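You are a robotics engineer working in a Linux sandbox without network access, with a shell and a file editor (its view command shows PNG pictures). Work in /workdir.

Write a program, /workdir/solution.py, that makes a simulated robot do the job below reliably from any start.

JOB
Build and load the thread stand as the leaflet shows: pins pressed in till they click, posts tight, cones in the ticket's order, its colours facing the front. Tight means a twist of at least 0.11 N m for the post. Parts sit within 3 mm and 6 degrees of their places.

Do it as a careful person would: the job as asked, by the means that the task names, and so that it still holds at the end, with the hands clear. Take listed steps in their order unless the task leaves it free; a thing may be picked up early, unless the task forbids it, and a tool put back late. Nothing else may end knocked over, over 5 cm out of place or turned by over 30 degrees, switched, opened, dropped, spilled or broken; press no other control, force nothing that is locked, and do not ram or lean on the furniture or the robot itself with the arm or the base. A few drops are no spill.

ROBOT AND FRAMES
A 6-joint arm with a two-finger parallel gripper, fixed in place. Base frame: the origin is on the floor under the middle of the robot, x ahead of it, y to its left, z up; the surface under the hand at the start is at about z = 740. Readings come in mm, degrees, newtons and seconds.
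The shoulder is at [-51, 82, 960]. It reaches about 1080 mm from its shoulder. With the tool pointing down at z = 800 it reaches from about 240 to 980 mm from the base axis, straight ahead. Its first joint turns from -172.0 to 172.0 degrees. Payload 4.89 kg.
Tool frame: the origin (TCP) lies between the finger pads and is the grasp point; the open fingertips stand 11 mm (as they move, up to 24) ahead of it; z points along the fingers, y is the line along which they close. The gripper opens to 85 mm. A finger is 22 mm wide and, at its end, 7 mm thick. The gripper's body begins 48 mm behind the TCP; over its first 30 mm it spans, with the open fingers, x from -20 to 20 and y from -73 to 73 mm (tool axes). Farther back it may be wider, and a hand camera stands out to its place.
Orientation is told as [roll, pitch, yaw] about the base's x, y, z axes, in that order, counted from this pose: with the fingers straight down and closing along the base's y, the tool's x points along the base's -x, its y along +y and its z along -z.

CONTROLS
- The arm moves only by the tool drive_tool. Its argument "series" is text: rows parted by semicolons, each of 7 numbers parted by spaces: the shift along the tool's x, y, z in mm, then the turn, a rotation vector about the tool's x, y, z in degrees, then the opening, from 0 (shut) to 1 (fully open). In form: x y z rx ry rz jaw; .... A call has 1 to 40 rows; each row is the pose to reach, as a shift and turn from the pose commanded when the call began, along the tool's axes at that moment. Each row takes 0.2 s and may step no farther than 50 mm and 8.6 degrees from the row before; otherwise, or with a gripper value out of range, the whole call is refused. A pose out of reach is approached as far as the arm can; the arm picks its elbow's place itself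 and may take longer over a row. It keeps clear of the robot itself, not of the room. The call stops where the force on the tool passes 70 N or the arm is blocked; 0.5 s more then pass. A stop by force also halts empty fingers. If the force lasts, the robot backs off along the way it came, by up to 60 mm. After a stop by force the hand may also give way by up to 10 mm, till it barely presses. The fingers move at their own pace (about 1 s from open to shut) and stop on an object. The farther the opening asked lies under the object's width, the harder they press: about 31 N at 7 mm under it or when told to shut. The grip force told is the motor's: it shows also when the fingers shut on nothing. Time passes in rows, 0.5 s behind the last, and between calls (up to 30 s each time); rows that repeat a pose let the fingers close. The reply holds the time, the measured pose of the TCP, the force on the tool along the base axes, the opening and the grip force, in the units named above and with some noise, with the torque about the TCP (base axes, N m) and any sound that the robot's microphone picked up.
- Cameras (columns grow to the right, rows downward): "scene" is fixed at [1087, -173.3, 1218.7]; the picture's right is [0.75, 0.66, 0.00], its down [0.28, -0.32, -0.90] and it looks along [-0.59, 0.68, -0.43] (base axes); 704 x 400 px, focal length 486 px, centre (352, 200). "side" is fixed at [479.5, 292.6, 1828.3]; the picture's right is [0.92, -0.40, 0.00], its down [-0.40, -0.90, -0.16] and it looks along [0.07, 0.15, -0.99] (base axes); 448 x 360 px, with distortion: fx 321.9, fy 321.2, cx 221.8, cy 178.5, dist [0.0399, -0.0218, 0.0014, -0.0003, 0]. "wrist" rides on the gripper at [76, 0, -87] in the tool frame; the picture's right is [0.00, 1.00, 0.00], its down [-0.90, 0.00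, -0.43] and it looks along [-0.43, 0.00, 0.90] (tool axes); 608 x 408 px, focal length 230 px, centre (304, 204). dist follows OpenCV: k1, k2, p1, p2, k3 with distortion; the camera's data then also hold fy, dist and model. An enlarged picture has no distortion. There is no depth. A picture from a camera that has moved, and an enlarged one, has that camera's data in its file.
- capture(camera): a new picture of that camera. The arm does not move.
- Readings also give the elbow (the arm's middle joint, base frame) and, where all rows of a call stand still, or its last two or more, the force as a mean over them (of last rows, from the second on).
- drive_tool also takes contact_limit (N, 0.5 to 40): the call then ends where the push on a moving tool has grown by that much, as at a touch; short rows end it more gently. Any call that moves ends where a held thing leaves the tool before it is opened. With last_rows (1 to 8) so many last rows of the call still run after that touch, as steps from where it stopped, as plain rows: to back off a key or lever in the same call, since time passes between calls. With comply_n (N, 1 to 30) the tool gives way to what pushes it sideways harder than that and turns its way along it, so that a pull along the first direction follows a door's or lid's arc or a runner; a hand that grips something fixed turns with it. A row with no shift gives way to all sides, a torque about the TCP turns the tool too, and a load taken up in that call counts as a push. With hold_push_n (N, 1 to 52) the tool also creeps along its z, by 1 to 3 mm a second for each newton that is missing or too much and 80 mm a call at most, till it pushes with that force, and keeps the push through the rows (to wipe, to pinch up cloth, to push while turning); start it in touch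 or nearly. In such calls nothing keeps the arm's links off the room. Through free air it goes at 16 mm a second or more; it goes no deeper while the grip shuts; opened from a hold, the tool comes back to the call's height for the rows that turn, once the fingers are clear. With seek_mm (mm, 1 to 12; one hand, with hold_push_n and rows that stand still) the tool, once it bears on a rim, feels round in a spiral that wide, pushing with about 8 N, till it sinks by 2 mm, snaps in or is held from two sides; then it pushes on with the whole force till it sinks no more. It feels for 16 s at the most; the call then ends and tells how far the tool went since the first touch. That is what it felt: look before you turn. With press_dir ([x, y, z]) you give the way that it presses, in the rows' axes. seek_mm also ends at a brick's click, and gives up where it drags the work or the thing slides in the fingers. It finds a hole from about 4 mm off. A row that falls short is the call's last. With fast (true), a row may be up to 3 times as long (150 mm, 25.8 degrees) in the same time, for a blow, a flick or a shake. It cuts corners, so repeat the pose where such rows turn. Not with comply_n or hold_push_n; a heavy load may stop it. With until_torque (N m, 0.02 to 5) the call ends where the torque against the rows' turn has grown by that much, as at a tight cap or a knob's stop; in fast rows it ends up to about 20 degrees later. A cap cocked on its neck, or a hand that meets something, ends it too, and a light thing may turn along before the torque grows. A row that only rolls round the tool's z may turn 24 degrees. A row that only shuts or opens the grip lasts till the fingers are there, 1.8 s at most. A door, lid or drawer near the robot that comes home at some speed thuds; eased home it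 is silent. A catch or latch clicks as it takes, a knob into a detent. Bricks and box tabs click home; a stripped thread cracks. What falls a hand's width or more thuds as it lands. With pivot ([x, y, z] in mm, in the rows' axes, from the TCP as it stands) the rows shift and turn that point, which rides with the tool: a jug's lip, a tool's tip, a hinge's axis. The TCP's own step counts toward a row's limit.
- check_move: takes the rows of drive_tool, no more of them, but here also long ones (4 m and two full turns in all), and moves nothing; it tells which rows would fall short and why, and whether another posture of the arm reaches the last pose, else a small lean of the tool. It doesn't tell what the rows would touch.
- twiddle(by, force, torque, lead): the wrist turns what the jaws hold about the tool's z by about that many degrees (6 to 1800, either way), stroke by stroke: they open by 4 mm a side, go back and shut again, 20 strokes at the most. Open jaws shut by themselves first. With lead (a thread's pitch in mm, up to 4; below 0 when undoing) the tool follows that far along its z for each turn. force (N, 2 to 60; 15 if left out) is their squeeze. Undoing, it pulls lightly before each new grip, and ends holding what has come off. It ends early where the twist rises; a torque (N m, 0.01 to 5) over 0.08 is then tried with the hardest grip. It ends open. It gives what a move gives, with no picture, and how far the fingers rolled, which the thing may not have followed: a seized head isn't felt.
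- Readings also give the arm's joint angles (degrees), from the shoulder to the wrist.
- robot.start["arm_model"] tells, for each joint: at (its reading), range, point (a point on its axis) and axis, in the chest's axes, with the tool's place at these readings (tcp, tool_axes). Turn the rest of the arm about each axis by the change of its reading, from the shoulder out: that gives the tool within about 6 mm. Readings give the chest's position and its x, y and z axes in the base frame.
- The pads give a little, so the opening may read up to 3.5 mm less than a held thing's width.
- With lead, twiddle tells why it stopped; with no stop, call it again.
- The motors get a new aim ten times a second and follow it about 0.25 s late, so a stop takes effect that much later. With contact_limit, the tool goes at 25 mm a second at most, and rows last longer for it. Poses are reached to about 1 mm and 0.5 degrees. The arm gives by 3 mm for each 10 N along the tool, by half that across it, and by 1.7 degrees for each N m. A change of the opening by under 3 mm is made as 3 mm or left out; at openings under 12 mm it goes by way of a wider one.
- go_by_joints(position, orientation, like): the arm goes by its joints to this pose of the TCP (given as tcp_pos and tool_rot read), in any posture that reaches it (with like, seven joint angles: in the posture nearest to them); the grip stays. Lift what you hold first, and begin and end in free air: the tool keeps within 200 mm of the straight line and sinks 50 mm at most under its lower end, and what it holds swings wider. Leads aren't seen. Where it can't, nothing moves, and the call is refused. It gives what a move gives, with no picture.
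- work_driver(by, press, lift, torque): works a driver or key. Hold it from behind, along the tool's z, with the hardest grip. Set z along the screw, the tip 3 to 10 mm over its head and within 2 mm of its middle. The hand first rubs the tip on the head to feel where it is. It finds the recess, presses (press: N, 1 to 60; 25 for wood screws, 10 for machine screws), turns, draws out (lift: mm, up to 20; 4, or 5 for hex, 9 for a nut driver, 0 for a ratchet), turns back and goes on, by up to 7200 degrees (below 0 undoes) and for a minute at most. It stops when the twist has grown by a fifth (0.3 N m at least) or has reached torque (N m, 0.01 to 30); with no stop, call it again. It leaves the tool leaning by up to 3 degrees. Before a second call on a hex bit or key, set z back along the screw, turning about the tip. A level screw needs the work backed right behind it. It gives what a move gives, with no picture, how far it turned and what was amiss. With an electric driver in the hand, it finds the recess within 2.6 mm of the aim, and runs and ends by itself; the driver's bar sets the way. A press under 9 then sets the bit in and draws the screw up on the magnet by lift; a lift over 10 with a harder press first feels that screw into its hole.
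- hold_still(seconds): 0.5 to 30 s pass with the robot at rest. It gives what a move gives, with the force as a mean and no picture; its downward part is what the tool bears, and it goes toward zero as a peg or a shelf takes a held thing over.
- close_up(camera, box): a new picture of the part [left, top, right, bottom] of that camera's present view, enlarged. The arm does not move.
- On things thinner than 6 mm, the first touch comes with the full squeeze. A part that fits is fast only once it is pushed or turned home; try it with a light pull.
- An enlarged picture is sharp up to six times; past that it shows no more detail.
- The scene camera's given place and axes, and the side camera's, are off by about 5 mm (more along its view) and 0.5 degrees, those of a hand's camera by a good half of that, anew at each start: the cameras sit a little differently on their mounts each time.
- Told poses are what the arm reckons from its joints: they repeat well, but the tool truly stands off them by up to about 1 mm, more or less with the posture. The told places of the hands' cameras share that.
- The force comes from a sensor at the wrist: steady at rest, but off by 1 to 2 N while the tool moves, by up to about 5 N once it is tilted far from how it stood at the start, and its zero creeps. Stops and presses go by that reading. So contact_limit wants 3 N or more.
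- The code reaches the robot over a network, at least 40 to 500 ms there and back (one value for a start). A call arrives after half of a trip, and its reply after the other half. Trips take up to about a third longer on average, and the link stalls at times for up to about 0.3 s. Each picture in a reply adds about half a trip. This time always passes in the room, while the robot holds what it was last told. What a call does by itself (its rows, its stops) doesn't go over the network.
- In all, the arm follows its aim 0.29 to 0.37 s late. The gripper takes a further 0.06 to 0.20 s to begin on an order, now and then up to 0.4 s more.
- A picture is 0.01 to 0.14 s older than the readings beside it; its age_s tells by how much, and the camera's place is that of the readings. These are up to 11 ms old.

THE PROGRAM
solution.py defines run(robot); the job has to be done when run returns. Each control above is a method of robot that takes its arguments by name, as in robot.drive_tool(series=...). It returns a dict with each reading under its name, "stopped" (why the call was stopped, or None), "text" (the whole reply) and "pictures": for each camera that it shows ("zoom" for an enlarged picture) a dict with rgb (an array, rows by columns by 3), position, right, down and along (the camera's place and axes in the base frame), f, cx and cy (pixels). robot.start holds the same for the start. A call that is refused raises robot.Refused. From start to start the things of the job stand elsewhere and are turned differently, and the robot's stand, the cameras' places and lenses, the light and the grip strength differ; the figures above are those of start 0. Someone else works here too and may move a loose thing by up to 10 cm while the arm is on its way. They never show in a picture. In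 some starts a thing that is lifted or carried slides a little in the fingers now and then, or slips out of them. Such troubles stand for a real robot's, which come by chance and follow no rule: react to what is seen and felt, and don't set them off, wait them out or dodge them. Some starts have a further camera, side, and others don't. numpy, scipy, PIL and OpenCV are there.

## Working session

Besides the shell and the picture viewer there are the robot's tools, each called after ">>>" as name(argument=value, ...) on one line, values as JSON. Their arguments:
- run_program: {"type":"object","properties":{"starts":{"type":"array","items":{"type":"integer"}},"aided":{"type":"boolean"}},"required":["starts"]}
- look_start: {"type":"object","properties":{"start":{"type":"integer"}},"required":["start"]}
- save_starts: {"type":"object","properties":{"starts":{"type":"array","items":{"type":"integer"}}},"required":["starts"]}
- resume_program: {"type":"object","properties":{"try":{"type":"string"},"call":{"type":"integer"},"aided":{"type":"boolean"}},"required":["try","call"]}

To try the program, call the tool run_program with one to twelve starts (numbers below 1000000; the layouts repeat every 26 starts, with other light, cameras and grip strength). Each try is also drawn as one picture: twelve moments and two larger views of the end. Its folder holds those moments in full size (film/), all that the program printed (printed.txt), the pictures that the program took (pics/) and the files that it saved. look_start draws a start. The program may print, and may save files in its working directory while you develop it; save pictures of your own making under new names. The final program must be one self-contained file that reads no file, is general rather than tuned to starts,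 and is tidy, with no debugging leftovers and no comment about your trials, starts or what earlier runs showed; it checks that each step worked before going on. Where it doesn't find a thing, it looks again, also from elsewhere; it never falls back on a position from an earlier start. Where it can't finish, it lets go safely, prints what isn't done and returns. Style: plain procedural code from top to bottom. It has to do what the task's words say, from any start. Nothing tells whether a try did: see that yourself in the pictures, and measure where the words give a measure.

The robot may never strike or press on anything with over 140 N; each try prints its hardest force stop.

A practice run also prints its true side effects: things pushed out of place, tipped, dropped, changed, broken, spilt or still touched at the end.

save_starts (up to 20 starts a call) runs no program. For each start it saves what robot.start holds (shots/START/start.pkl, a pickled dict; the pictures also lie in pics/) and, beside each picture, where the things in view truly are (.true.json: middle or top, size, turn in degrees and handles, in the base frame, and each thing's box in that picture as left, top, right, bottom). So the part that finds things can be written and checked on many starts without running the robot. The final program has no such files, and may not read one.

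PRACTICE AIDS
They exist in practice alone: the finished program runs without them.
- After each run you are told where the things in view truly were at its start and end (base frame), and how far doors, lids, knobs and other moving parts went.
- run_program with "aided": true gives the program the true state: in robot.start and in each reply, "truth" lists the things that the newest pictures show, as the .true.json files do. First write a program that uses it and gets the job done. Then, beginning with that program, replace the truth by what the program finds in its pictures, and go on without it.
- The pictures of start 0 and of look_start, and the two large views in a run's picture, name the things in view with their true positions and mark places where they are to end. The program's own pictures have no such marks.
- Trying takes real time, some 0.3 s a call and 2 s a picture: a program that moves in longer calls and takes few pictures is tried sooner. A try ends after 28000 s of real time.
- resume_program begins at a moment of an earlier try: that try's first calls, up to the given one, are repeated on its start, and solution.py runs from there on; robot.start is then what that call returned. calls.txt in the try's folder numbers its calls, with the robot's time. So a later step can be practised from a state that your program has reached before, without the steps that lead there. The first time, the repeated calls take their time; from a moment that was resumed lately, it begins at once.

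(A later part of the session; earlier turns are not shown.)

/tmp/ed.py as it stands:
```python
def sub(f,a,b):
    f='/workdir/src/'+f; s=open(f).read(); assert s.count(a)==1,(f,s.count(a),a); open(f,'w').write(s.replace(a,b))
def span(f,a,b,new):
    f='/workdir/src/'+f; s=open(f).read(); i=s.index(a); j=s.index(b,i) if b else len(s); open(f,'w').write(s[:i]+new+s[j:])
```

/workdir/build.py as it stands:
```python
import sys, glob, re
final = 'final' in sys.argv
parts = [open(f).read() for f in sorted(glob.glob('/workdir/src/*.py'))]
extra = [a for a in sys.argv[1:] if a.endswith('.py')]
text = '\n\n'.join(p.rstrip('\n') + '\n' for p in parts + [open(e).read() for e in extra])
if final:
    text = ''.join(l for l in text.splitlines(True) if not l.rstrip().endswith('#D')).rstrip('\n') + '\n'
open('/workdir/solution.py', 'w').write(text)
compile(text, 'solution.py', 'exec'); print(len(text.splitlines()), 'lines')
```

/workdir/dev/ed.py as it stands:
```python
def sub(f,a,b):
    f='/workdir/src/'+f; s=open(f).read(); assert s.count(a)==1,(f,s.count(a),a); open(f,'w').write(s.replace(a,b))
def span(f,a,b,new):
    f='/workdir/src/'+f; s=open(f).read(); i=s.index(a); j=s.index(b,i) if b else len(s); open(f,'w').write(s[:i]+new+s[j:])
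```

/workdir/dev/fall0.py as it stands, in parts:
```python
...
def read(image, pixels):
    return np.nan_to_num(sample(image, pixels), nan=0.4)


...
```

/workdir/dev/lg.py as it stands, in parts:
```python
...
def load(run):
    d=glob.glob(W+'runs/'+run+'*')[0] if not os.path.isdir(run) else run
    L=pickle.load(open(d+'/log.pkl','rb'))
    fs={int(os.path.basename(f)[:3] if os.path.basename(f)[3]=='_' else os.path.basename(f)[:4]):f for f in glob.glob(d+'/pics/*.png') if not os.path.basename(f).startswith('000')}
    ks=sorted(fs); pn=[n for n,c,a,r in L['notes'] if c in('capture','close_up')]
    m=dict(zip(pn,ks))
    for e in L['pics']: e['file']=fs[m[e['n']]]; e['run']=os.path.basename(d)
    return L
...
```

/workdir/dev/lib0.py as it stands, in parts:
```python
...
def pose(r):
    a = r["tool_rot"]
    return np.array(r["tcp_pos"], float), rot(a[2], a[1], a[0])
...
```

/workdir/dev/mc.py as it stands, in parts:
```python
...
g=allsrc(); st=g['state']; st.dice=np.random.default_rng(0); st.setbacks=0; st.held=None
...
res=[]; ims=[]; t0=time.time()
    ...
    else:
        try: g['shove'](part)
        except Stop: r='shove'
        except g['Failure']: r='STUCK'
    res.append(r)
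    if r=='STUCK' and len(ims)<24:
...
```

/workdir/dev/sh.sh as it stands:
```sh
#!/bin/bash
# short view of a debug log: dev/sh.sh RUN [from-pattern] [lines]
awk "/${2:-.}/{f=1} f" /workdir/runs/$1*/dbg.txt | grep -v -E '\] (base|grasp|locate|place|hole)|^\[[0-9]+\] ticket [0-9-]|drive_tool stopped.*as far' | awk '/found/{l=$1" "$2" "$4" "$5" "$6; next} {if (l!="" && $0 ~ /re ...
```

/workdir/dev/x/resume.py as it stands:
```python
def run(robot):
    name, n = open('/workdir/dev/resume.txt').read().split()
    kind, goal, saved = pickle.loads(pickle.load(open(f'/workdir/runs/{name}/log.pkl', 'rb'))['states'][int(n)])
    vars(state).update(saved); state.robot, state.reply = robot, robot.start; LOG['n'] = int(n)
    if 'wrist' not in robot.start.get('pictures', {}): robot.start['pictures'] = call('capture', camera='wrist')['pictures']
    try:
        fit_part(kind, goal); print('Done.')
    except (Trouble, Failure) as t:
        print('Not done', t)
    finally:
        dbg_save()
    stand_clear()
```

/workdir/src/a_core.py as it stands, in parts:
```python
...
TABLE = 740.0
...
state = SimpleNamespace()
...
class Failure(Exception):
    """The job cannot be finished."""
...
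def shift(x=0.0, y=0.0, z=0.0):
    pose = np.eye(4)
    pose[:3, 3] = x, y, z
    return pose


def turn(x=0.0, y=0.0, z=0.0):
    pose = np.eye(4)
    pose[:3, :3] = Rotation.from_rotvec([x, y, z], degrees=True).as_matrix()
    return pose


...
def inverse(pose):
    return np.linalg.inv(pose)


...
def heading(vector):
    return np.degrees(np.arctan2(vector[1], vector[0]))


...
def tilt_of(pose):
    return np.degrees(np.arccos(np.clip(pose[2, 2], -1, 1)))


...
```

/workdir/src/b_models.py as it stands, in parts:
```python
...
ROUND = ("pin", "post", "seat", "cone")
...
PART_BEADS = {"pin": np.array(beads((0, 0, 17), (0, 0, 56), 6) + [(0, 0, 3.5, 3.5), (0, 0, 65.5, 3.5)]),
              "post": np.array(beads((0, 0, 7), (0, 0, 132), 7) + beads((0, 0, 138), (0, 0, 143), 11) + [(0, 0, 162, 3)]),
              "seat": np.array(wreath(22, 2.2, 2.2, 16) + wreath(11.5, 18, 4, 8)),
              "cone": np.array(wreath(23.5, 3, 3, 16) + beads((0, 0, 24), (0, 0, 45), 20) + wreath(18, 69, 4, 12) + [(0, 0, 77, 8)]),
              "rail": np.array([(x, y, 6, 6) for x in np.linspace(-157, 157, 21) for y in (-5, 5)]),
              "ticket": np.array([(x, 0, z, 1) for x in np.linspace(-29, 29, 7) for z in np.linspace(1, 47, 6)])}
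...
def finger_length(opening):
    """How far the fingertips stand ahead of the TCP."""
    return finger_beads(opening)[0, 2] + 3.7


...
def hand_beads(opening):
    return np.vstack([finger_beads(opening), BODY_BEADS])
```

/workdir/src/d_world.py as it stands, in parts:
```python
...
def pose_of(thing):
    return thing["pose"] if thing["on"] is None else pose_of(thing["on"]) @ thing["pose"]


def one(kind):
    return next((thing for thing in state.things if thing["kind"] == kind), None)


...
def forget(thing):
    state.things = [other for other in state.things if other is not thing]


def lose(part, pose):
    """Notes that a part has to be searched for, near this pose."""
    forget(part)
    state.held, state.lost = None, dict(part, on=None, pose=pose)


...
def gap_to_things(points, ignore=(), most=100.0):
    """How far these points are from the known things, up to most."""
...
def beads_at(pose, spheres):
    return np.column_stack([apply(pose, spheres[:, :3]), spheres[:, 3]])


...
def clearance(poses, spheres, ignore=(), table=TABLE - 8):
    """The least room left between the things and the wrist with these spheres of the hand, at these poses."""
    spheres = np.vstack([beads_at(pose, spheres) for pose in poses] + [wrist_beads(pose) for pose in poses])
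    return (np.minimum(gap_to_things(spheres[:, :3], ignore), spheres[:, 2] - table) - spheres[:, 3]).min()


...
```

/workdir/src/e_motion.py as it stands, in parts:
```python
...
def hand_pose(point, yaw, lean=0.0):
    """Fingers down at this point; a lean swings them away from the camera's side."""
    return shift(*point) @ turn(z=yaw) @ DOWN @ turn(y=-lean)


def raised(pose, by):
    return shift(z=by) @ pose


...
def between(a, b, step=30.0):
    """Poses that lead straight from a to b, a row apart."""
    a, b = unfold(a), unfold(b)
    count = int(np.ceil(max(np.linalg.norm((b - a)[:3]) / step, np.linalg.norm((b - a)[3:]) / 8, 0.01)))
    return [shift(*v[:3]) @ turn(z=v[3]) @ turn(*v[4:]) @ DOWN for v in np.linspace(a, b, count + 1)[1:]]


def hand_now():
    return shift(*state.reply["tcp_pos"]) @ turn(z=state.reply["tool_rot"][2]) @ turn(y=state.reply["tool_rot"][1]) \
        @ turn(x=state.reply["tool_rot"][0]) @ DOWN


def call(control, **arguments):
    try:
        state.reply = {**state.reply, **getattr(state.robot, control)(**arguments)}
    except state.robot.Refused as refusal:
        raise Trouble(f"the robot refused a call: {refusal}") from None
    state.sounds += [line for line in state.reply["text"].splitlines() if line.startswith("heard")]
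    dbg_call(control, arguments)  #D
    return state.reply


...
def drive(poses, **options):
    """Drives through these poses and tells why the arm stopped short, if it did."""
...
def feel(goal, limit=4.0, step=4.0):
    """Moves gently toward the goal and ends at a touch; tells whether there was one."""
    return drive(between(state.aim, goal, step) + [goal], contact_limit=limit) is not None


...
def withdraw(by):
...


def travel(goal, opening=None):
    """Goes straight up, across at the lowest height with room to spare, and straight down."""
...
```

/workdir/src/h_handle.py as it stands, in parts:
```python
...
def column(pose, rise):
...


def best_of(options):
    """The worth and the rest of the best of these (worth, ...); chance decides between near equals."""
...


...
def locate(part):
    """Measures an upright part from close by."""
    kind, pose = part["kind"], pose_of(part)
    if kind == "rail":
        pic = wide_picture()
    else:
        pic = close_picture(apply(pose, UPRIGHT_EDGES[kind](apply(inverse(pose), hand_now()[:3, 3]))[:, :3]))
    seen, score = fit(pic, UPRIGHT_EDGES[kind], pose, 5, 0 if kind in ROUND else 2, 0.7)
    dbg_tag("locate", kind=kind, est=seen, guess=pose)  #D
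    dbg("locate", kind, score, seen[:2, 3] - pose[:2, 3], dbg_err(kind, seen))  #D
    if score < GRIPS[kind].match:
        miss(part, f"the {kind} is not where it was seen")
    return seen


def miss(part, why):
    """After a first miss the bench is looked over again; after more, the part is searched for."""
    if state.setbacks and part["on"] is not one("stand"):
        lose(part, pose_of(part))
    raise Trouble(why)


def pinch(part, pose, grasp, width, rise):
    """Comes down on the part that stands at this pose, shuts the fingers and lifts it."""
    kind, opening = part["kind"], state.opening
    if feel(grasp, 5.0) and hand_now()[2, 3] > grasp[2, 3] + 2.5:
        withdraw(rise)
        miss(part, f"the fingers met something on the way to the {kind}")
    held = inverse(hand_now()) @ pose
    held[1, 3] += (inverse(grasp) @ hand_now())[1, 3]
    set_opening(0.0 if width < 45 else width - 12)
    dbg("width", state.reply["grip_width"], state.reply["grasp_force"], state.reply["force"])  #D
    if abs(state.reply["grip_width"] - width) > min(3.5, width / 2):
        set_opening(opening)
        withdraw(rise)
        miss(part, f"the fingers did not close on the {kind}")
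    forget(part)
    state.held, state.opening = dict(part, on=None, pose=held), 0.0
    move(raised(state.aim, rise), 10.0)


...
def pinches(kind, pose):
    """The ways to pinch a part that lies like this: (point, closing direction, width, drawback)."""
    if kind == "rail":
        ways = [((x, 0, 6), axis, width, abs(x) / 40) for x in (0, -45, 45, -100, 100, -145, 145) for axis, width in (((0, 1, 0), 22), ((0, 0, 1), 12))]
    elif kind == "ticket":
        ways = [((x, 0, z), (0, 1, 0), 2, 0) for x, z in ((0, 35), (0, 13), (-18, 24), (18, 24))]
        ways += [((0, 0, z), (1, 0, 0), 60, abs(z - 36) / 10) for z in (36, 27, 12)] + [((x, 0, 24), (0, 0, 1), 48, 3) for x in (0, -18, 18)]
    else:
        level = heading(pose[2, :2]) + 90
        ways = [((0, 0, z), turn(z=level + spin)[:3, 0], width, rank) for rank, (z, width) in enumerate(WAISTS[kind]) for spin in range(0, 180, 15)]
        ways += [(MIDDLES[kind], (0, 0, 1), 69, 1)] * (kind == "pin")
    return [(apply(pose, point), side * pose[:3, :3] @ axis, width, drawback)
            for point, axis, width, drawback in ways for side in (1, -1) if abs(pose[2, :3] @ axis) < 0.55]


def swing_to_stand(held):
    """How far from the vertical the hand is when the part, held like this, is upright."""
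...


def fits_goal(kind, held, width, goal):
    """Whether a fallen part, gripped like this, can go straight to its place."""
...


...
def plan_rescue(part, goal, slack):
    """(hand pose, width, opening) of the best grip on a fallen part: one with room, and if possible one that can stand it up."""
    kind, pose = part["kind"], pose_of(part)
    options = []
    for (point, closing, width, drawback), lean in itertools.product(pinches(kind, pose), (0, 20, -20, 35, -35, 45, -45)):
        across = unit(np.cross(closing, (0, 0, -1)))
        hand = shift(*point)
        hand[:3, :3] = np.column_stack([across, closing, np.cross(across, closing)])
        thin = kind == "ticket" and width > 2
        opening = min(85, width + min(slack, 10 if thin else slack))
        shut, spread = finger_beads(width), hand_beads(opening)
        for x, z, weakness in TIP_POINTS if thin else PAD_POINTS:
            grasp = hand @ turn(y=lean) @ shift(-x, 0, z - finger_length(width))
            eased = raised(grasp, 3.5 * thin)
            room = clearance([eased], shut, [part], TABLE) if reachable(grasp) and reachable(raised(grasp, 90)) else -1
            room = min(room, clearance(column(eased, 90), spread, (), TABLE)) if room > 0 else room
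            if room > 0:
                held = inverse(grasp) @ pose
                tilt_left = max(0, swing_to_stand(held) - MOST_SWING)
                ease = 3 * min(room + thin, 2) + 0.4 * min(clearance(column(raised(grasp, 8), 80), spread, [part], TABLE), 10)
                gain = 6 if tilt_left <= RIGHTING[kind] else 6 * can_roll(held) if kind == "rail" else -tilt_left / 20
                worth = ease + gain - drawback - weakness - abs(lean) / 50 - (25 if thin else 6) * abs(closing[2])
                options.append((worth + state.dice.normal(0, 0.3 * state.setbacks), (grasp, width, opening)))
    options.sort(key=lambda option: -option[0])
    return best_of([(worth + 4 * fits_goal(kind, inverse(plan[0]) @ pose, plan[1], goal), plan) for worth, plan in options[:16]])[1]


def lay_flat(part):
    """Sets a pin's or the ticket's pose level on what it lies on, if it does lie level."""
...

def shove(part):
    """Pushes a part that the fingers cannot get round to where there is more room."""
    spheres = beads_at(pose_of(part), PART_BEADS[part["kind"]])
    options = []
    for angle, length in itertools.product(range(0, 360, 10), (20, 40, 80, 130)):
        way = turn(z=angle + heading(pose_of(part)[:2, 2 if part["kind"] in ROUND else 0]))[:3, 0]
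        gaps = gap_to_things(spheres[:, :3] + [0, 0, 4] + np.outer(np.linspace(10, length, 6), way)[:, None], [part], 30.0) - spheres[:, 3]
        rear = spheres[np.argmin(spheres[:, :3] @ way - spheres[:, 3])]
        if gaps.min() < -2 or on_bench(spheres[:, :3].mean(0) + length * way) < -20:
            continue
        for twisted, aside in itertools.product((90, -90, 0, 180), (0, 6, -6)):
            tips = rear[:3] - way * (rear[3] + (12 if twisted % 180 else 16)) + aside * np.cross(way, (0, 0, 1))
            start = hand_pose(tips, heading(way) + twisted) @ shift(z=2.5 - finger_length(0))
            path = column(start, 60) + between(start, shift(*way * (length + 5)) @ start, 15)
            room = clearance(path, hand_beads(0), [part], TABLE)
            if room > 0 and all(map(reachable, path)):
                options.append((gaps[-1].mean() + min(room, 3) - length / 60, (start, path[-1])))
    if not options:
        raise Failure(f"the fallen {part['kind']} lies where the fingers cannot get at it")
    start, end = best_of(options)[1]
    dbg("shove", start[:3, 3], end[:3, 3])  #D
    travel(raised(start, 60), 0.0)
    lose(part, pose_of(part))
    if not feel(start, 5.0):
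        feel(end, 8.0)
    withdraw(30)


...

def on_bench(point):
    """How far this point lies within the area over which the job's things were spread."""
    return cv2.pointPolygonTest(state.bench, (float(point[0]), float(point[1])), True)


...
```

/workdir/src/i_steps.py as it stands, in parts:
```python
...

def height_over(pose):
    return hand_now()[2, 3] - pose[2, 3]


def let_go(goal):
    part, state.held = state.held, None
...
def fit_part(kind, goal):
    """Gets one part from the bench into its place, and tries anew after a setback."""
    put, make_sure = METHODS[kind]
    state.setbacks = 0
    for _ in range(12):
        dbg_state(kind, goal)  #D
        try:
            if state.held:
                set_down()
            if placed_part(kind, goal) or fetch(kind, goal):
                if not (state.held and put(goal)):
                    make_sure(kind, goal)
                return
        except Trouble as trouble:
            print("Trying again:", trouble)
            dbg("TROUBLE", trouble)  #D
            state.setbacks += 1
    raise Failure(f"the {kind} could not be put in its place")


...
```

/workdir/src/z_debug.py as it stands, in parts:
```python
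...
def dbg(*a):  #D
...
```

View /tmp/m.png

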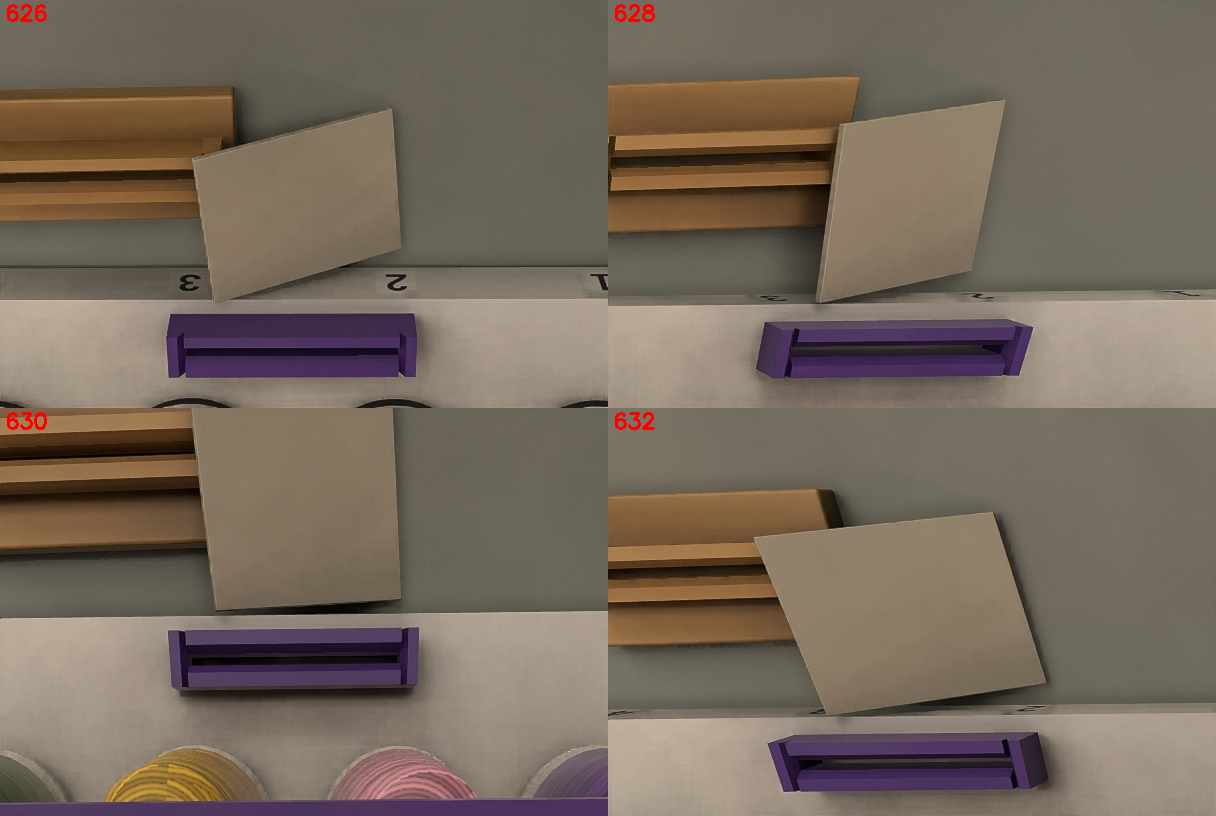

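```bash
cd /workdir && cat > /tmp/e.py <<'E'
import sys; sys.path.insert(0,'/workdir/dev')
from ed import *
f='h_handle.py'
sub(f,'for side in (1, -1) if abs(pose[2, :3] @ axis) < 0.55]','for side in (1, -1) if abs(pose[2, :3] @ axis) < (0.2 if kind == "ticket" and width > 2 else 0.55)]')
sub(f,'(25 if thin else 6) * abs(closing[2])','6 * abs(closing[2])')
sub(f,'pose, 5, 0 if kind in ROUND else 2, 0.7)','pose, 12 if kind == "rail" else 5, 0 if kind in ROUND else 2, 0.7)')
sub(f,'''    if state.setbacks and part["on"] is not one("stand"):
''','''    part["misses"] = part.get("misses", 0) + 1
    if state.setbacks and part["on"] is not one("stand"):
''')
sub(f,'dict(part, on=None, pose=held), 0.0','dict(part, on=None, pose=held, misses=0), 0.0')
span(f,'def shove(part):','\n\ndef on_bench','''def plan_shove(part):
    """The hand's poses at the start and end of a push that takes the part to where there is more room; None if there is none."""
    kind = part["kind"]
    spheres = beads_at(pose_of(part), PART_BEADS[kind])
    middle, options = spheres[:, :3].mean(0), []
    for angle, length in itertools.product(range(0, 360, 10), (20, 40, 80, 130)):
        way = turn(z=angle + heading(pose_of(part)[:2, 2 if kind in ROUND else 0]))[:3, 0]
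        gaps = gap_to_things(spheres[:, :3] + [0, 0, 4] + np.outer(np.linspace(10, length, 6), way)[:, None], [part], 30.0) - spheres[:, 3]
        rear = spheres[np.argmin(spheres[:, :3] @ way - spheres[:, 3])]
        if gaps.min() < -2 or on_bench(middle + length * way) < -20:
            continue
        for twisted, aside in itertools.product((90, -90, 0, 180), (0, 6, -6)):
            tips = middle + [0, 0, 7] if kind == "ticket" else rear[:3] - way * (rear[3] + (12 if twisted % 180 else 16))
            start = hand_pose(tips + aside * np.cross(way, (0, 0, 1)), heading(way) + twisted) @ shift(z=2.5 - finger_length(0))
            path = column(start, 60) + between(start, shift(*way * (length + 5)) @ start, 15)
            room = clearance(path, hand_beads(0), [part], TABLE)
            if room > 0 and all(map(reachable, path)):
                options.append((gaps[-1].mean() + min(room, 3) - length / 60 - abs(aside) / 10, (start, path[-1])))
    return best_of(options)[1]


def shove(part, start, end):
    """Pushes a part from behind; the ticket is drawn along under the fingertips."""
    dbg("shove", start[:3, 3], end[:3, 3])  #D
    travel(raised(start, 60), 0.0)
    lose(dict(part, misses=0), shift(*(end - start)[:3, 3]) @ pose_of(part))
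    forget(part)
    if part["kind"] == "ticket":
        feel(raised(start, -12), 4.0, 2.0)
        drive(between(state.aim, raised(end, height_over(start)), 4.0), hold_push_n=4)
    elif not feel(start, 5.0):
        feel(end, 8.0)
    withdraw(30)


def take_fallen(part, goal):
    """Tells whether the part is then held so that it can go straight to its place. One that is hard to get at is first pushed free."""
    lay_flat(part)
    plan = plan_rescue(part, goal, 16) or plan_rescue(part, goal, 8)
    push = plan_shove(part) if plan is None or part.get("misses", 0) > 1 else None
    if push:
        shove(part, *push)
        return False
    if plan is None:
        raise Failure(f"the fallen {part['kind']} lies where the fingers cannot get at it")
    grasp, width, opening = plan
    dbg("rescue", part["kind"], tilt_of(pose_of(part)), pose_of(part)[2, [1, 3]], "swing", 180 - tilt_of(grasp), swing_to_stand(inverse(grasp) @ pose_of(part)), width, (inverse(grasp) @ pose_of(part))[:3, 3])  #D
    travel(raised(grasp, 50), opening)
    pinch(part, pose_of(part), grasp, width, 50)
    return fits_goal(part["kind"], state.held["pose"], width, goal)
''')
sub('i_steps.py','''def height_over(pose):
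    return hand_now()[2, 3] - pose[2, 3]


''','')
sub('e_motion.py','def call(control','''def height_over(pose):
    return hand_now()[2, 3] - pose[2, 3]


def call(control''')
sub('i_steps.py','for _ in range(12):','for _ in range(16):')
E
python3 /tmp/e.py; python3 - <<'E'
s=open('/workdir/dev/mc.py').read()
a=s.index("        try: g['shove']"); b=s.index("    res.append(r)")
open('/workdir/dev/mc.py','w').write(s[:a]+"        r='shove' if g['plan_shove'](part) else 'STUCK'\n"+s[b:])
E
python3 build.py dev/x/resume.py
```

```text
1941 lines
```

>>> resume_program(try="023_start62", call=609, aided=true)

```text
start 62: the program ran to its end; ended at 2422 s after 352 calls; force stops 0; side effects: none; picture: runs/027_start62/film.png
truly, at the start (base frame, mm): cone seat middle [196.0, 476.0, 751.0], turned 130.0 degrees; embroidery cone middle [613.0, 29.0, 783.0], turned -56.0 degrees; cone seat middle [278.0, 377.0, 751.0], turned 149.0 degrees; embroidery cone middle [795.0, 175.0, 783.0], turned -47.0 degrees; cone seat middle [271.0, 678.0, 751.0], turned -123.0 degrees; embroidery cone middle [684.0, 86.0, 783.0], turned -91.0 degrees; cone seat middle [443.0, 174.0, 751.0], turned -61.0 degrees; embroidery cone middle [790.0, 33.0, 783.0], turned -38.0 degrees; guide rail middle [756.0, 323.0, 746.0], turned 135.0 degrees; colour ticket middle [565.0, 203.0, 772.0], turned -44.0 degrees; spool pin middle [389.0, 632.0, 788.0], turned -45.0 degrees; spool pin middle [425.0, 596.0, 788.0], turned -45.0 degrees; spool pin middle [460.0, 561.0, 788.0], turned -45.0 degrees; spool pin middle [496.0, 526.0, 788.0], turned -45.0 degrees; post middle [442.0, 664.0, 826.0], turned -45.0 degrees; post middle [527.0, 579.0, 826.0], turned -45.0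 degrees
truly, at the end (base frame, mm): cone seat middle [615.0, 289.0, 771.0], turned 145.0 degrees; embroidery cone middle [529.0, 377.0, 808.0], turned -118.0 degrees; cone seat middle [572.0, 333.0, 771.0], turned 148.0 degrees; embroidery cone middle [572.0, 334.0, 808.0], turned -93.0 degrees; cone seat middle [660.0, 246.0, 771.0], turned -93.0 degrees; embroidery cone middle [615.0, 290.0, 808.0], turned -51.0 degrees; embroidery cone middle [660.0, 246.0, 808.0], turned 22.0 degrees; guide rail middle [593.0, 311.0, 916.0], turned -45.0 degrees; colour ticket middle [562.0, 280.0, 784.0], turned -45.0 degrees; post middle [488.0, 416.0, 843.0], turned -40.0 degrees; post middle [699.0, 208.0, 843.0], turned 148.0 degrees; ticket block middle [555.0, 201.0, 750.0], turned -38.0 degrees; thread stand base middle [587.0, 305.0, 756.0], turned -45.0 degrees
Done.
```

```bash
cd /workdir && dev/sh.sh 027_start62 . 30; echo "023_start59 458" > dev/resume.txt
```

```text
[632] found 1.05e[0.1, 0.3, 0.6]t88/89
[632] shove [531.14, 253.26, 782.05] [486.14, 252.96, 782.05]
[659] found 1.06e[-0.6, 0.4, 0.3]t91/89
[659] shove [530.43, 253.41, 781.73] [485.43, 253.36, 781.73]
[686] found 1.10e[-0.5, 0.8, 0.0]t90/90
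[686] shove [526.49, 253.76, 781.45] [481.52, 255.58, 781.45]
[713] found 1.07e[-0.8, 0.6, 0.2]t90/90
[713] shove [526.23, 253.56, 781.56] [481.26, 255.41, 781.56]
[740] found 1.09e[-1.0, 0.6, -0.2]t90/90
[740] shove [525.97, 253.65, 781.19] [481.97, 263.11, 781.19]
[767] found 1.11e[-1.1, 0.6, 0.1]t90/90
[767] shove [525.88, 253.6, 781.48] [480.91, 255.29, 781.48]
[794] found 1.11e[-0.8, 0.5, 0.1]t91/90
[794] shove [526.16, 253.54, 781.46] [481.19, 255.24, 781.46]
[821] found 1.10e[-0.8, 0.5, 0.1]t90/90
[821] shove [526.2, 253.49, 781.54] [482.17, 262.75, 781.54]
[848] found 1.11e[-0.7, 0.2, 1.2]t90/90
[848] shove [523.29, 254.22, 781.65] [479.5, 264.57, 781.65]
[875] found 1.11e[-1.0, 0.5, 1.0]t91/90
[875] shove [522.05, 254.52, 781.43] [477.13, 257.3, 781.43]
[902] found 1.13e[-0.3, -0.1, 0.6]t90/90
[902] rescue ticket 89.78 [0.94, 751.49] swing 0.22 90.0 48 [26.36, -24.0, 26.01]
[906] width 47.9 30.0 [0.0, 0.8, 0.3]
[907] rest ticket False 70.0 134 65.64
[907] set down ticket 89.98 [-354.92, -74.07, 45.42]
[912] touch 0.88
[936] found 1.16e[-0.1, 0.4, 0.4]t90/90
[936] rescue ticket 90.0 [-1.0, 741.0] swing 35.0 55.0 60 [19.99, 0.0, 37.95]
[940] width 60.1 29.7 [1.2, 0.5, 5.4]
[946] ticket slid -2.27
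```

>>> resume_program(try="023_start59", call=458, aided=true)

```text
start 59: the program ran to its end; ended at 1537 s after 128 calls; force stops 0; side effects: none; picture: runs/028_start59/film.png
truly, at the start (base frame, mm): cone seat middle [200.0, 440.0, 751.0], turned 50.0 degrees; embroidery cone middle [825.0, -58.0, 783.0], turned -50.0 degrees; cone seat middle [518.0, 198.0, 751.0], turned -143.0 degrees; embroidery cone middle [851.0, 177.0, 783.0], turned 22.0 degrees; cone seat middle [375.0, 303.0, 751.0], turned 13.0 degrees; embroidery cone middle [669.0, 37.0, 783.0], turned 51.0 degrees; cone seat middle [450.0, 250.0, 751.0], turned 27.0 degrees; embroidery cone middle [769.0, 40.0, 783.0], turned -21.0 degrees; guide rail middle [695.0, 327.0, 746.0], turned -47.0 degrees; colour ticket middle [574.0, 95.0, 772.0], turned -51.0 degrees; spool pin middle [388.0, 598.0, 788.0], turned -72.0 degrees; spool pin middle [404.0, 550.0, 788.0], turned -72.0 degrees; spool pin middle [419.0, 502.0, 788.0], turned -72.0 degrees; spool pin middle [434.0, 455.0, 788.0], turned -72.0 degrees; post middle [450.0, 602.0, 826.0], turned -72.0 degrees; post middle [487.0, 487.0, 826.0], turned -72.0 degrees
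truly, at the end (base frame, mm): cone seat middle [608.0, 298.0, 771.0], turned 50.0 degrees; embroidery cone middle [565.0, 341.0, 808.0], turned -111.0 degrees; cone seat middle [695.0, 209.0, 771.0], turned -177.0 degrees; embroidery cone middle [608.0, 297.0, 808.0], turned -23.0 degrees; cone seat middle [564.0, 341.0, 771.0], turned -1.0 degrees; embroidery cone middle [652.0, 253.0, 808.0], turned 6.0 degrees; cone seat middle [652.0, 253.0, 771.0], turned 12.0 degrees; embroidery cone middle [696.0, 209.0, 808.0], turned 39.0 degrees; guide rail middle [629.0, 276.0, 916.0], turned 135.0 degrees; colour ticket middle [598.0, 244.0, 784.0], turned -45.0 degrees; spool pin middle [564.0, 341.0, 783.0], turned -91.0 degrees; spool pin middle [608.0, 298.0, 783.0], turned -106.0 degrees; spool pin middle [651.0, 254.0, 783.0], turned -135.0 degrees; spool pin middle [695.0, 210.0, 783.0], turned -61.0 degrees; post middle [525.0, 380.0, 843.0], turned -71.0 degrees; post middle [734.0, 171.0, 843.0], turned -73.0 degrees
Trying again: the ticket missed its slot
Done.
```

```bash
cd /workdir && dev/sh.sh 028_start59 . 30
```

```text
[481] found 1.14e[0.4, -0.4, 0.1]t90/90
[481] rescue ticket 90.0 [1.0, 741.0] swing 35.0 55.0 60 [-19.99, 0.0, 37.95]
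[485] width 60.0 39.9 [0.9, -3.4, 6.9]
[486] rest ticket False 70.0 58 67.0
[486] set down ticket 14.9 [-288.35, -135.59, 11.92]
[490] touch 0.58
[515] found 1.13e[0.4, -0.2, 0.7]t91/90
[515] rescue ticket 90.0 [-1.0, 741.0] swing 35.0 55.0 60 [19.99, 0.0, 37.95]
[519] width 60.0 40.3 [-0.3, -4.1, 7.4]
[525] ticket slid -0.28
[531] TROUBLE the ticket missed its slot
[531] rest ticket False 35.0 138 66.77
[531] set down ticket 90.0 [-383.92, -66.27, 0.53]
[534] touch 1.97
[558] found 1.14e[-0.2, -0.2, 0.6]t90/90
[558] rescue ticket 90.0 [-1.0, 741.0] swing 45.0 45.0 60 [15.96, -0.0, 42.76]
[562] width 60.0 39.9 [0.1, 3.3, 3.3]
[569] ticket slid -2.53
```

```bash
cd /workdir && python3 - <<'E'
import pickle
L=pickle.load(open('runs/027_start62/log.pkl','rb'))
for n,c,a,r in L['notes']:
    if 633<=n<=638 or 662<=n<=665 or 689<=n<=692: print(n,c,a,(r['stopped'] or '')[:30],r['tcp_pos'],r['force'],r['clock'],[l for l in r['text'].splitlines() if 'push' in l or 'crept' in l][:1])
E
sed -n '/\[525\] ticket slid/,/TROUBLE/p' runs/028_start59/dbg.txt | cut -c1-140; sed -n '/\[569\] ticket slid/,$p' runs/028_start59/dbg.txt | cut -c1-140
```

```text
633 drive_tool {}  [531.3, 253.3, 1000.0] [-0.5, 0.2, -0.2] 1613.8 []
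634 drive_tool {}  [531.8, 253.2, 842.1] [0.1, 0.0, 0.1] 1616.7 []
635 drive_tool {'contact_limit': 4.0} stopped in row 35: the force o [531.1, 253.3, 781.0] [-0.4, 0.2, 1.4] 1624.2 []
636 drive_tool {'hold_push_n': 4}  [486.0, 253.6, 766.6] [0.4, -0.3, -0.3] 1627.5 []
637 drive_tool {}  [486.2, 253.5, 796.3] [-0.2, -0.5, -0.5] 1629.1 []
638 drive_tool {}  [485.9, 253.4, 1049.7] [-0.1, 0.0, -0.1] 1632.9 []
662 drive_tool {'contact_limit': 4.0} stopped in row 35: the force o [530.0, 253.7, 779.7] [0.1, 0.2, 1.5] 1693.0 []
663 drive_tool {'hold_push_n': 4}  [485.7, 253.4, 770.2] [0.5, -0.5, -0.3] 1696.3 []
664 drive_tool {}  [485.3, 253.3, 799.6] [0.0, -0.3, -0.6] 1697.9 []
665 drive_tool {}  [484.7, 251.9, 1050.2] [0.2, -0.4, -0.3] 1701.7 []
689 drive_tool {'contact_limit': 4.0} stopped in row 34: the force o [526.2, 254.2, 779.9] [-0.3, 0.4, 1.1] 1761.0 []
690 drive_tool {'hold_push_n': 4}  [481.4, 255.3, 765.6] [0.5, -0.2, -0.3] 1764.2 []
691 drive_tool {}  [481.4, 255.0, 795.5] [-0.1, -0.4, -0.4] 1765.8 []
692 drive_tool {}  [481.8, 255.9, 1049.7] [0.1, -0.5, 0.1] 1769.7 []
[525] ticket slid -0.28
[528] ticket 13 False [-0.43, 0.12, 13.02, 0.1, -0.14, 0.23] [0.7, -1.1, 2.9]
[529]     drive_tool stopped in row 3:..as far along as the tool got [] [583.1, 229.4, 810.3] [0.9, -1.4, 2.8] 60.0
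[529] ticket 9 True [-0.42, -0.23, 11.92, 0.1, -0.08, 0.31] [0.9, -1.4, 2.8]
[531] TROUBLE the ticket missed its slot
[569] ticket slid -2.53
[572] ticket 13 False [0.29, 0.21, 13.54, 0.0, -0.06, 0.04] [0.5, -1.1, 2.7]
[573] ticket 9 False [0.01, -0.43, 8.8, -0.1, -0.06, 0.04] [0.1, -2.2, 2.8]
[574] ticket 6 False [-0.28, 0.06, 6.14, 0.0, -0.06, 0.04] [1.0, -1.1, 2.7]
[575]     drive_tool stopped in row 7:..as far along as the tool got [] [583.7, 229.8, 802.4] [1.3, -1.2, 3.5] 60.0
[575] ticket -2 True [-0.13, -0.22, 0.97, 0.1, -0.13, -0.03] [1.3, -1.2, 3.5]
```

```bash
cd /workdir && cat > /tmp/e.py <<'E'
import sys; sys.path.insert(0,'/workdir/dev')
from ed import *
f='h_handle.py'
sub(f,'drive(between(state.aim, raised(end, height_over(start)), 4.0), hold_push_n=4)','drive([state.aim] * 5 + between(state.aim, raised(end, height_over(start)), 1.3), hold_push_n=6)')
sub(f,'(20, 40, 80, 130)):','(20, 40) if kind == "ticket" else (20, 40, 80, 130)):')
E
python3 /tmp/e.py; echo "023_start62 609" > dev/resume.txt; python3 build.py dev/x/resume.py
```

```text
1941 lines
```

>>> resume_program(try="023_start62", call=609, aided=true)

```text
start 62: the program ran to its end; ended at 1956 s after 163 calls; force stops 0; side effects: none; picture: runs/029_start62/film.png
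truly, at the start (base frame, mm): cone seat middle [196.0, 476.0, 751.0], turned 130.0 degrees; embroidery cone middle [613.0, 29.0, 783.0], turned -56.0 degrees; cone seat middle [278.0, 377.0, 751.0], turned 149.0 degrees; embroidery cone middle [795.0, 175.0, 783.0], turned -47.0 degrees; cone seat middle [271.0, 678.0, 751.0], turned -123.0 degrees; embroidery cone middle [684.0, 86.0, 783.0], turned -91.0 degrees; cone seat middle [443.0, 174.0, 751.0], turned -61.0 degrees; embroidery cone middle [790.0, 33.0, 783.0], turned -38.0 degrees; guide rail middle [756.0, 323.0, 746.0], turned 135.0 degrees; colour ticket middle [565.0, 203.0, 772.0], turned -44.0 degrees; spool pin middle [389.0, 632.0, 788.0], turned -45.0 degrees; spool pin middle [425.0, 596.0, 788.0], turned -45.0 degrees; spool pin middle [460.0, 561.0, 788.0], turned -45.0 degrees; spool pin middle [496.0, 526.0, 788.0], turned -45.0 degrees; post middle [442.0, 664.0, 826.0], turned -45.0 degrees; post middle [527.0, 579.0, 826.0], turned -45.0 degrees
truly, at the end (base frame, mm): cone seat middle [615.0, 289.0, 771.0], turned 145.0 degrees; embroidery cone middle [529.0, 377.0, 808.0], turned -118.0 degrees; cone seat middle [572.0, 333.0, 771.0], turned 148.0 degrees; embroidery cone middle [572.0, 334.0, 808.0], turned -93.0 degrees; cone seat middle [660.0, 246.0, 771.0], turned -93.0 degrees; embroidery cone middle [615.0, 290.0, 808.0], turned -51.0 degrees; embroidery cone middle [660.0, 246.0, 808.0], turned 22.0 degrees; guide rail middle [593.0, 311.0, 916.0], turned -45.0 degrees; colour ticket middle [562.0, 279.0, 784.0], turned -45.0 degrees; post middle [488.0, 416.0, 843.0], turned -40.0 degrees; post middle [699.0, 208.0, 843.0], turned 148.0 degrees; ticket block middle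 [540.0, 201.0, 750.0], turned -29.0 degrees; thread stand base middle [587.0, 305.0, 756.0], turned -45.0 degrees
Done.
```

```bash
cd /workdir && dev/sh.sh 029_start62 . 12; sed -i 's/^CHANCE = .*/CHANCE = dict(pin=.25, post=.3, seat=.3, cone=.4, rail=.5, ticket=.5)/' dev/x/drops.py && python3 build.py dev/x/drops.py
```

```text
[632] found 1.06e[-0.2, 0.4, 0.5]t88/89
[632] shove [530.85, 253.36, 781.89] [486.46, 260.78, 781.89]
[659] found 1.11e[-1.0, 0.7, 0.1]t89/90
[659] shove [521.98, 253.66, 781.51] [478.53, 265.36, 781.51]
[686] found 1.11e[-0.2, 0.7, 0.4]t90/90
[686] shove [519.83, 253.73, 780.8] [475.01, 257.66, 780.8]
[713] found 1.14e[-1.0, 0.0, 0.6]t90/90
[713] rescue ticket 89.78 [0.99, 745.47] swing 35.98 54.77 60 [-0.3, 0.0, 24.22]
[717] width 60.1 30.4 [-2.9, 0.1, 5.7]
[718] rest ticket False 70.0 83 44.34
[718] set down ticket 15.17 [-266.63, -111.52, 11.0]
[720] touch -0.6
1958 lines
```

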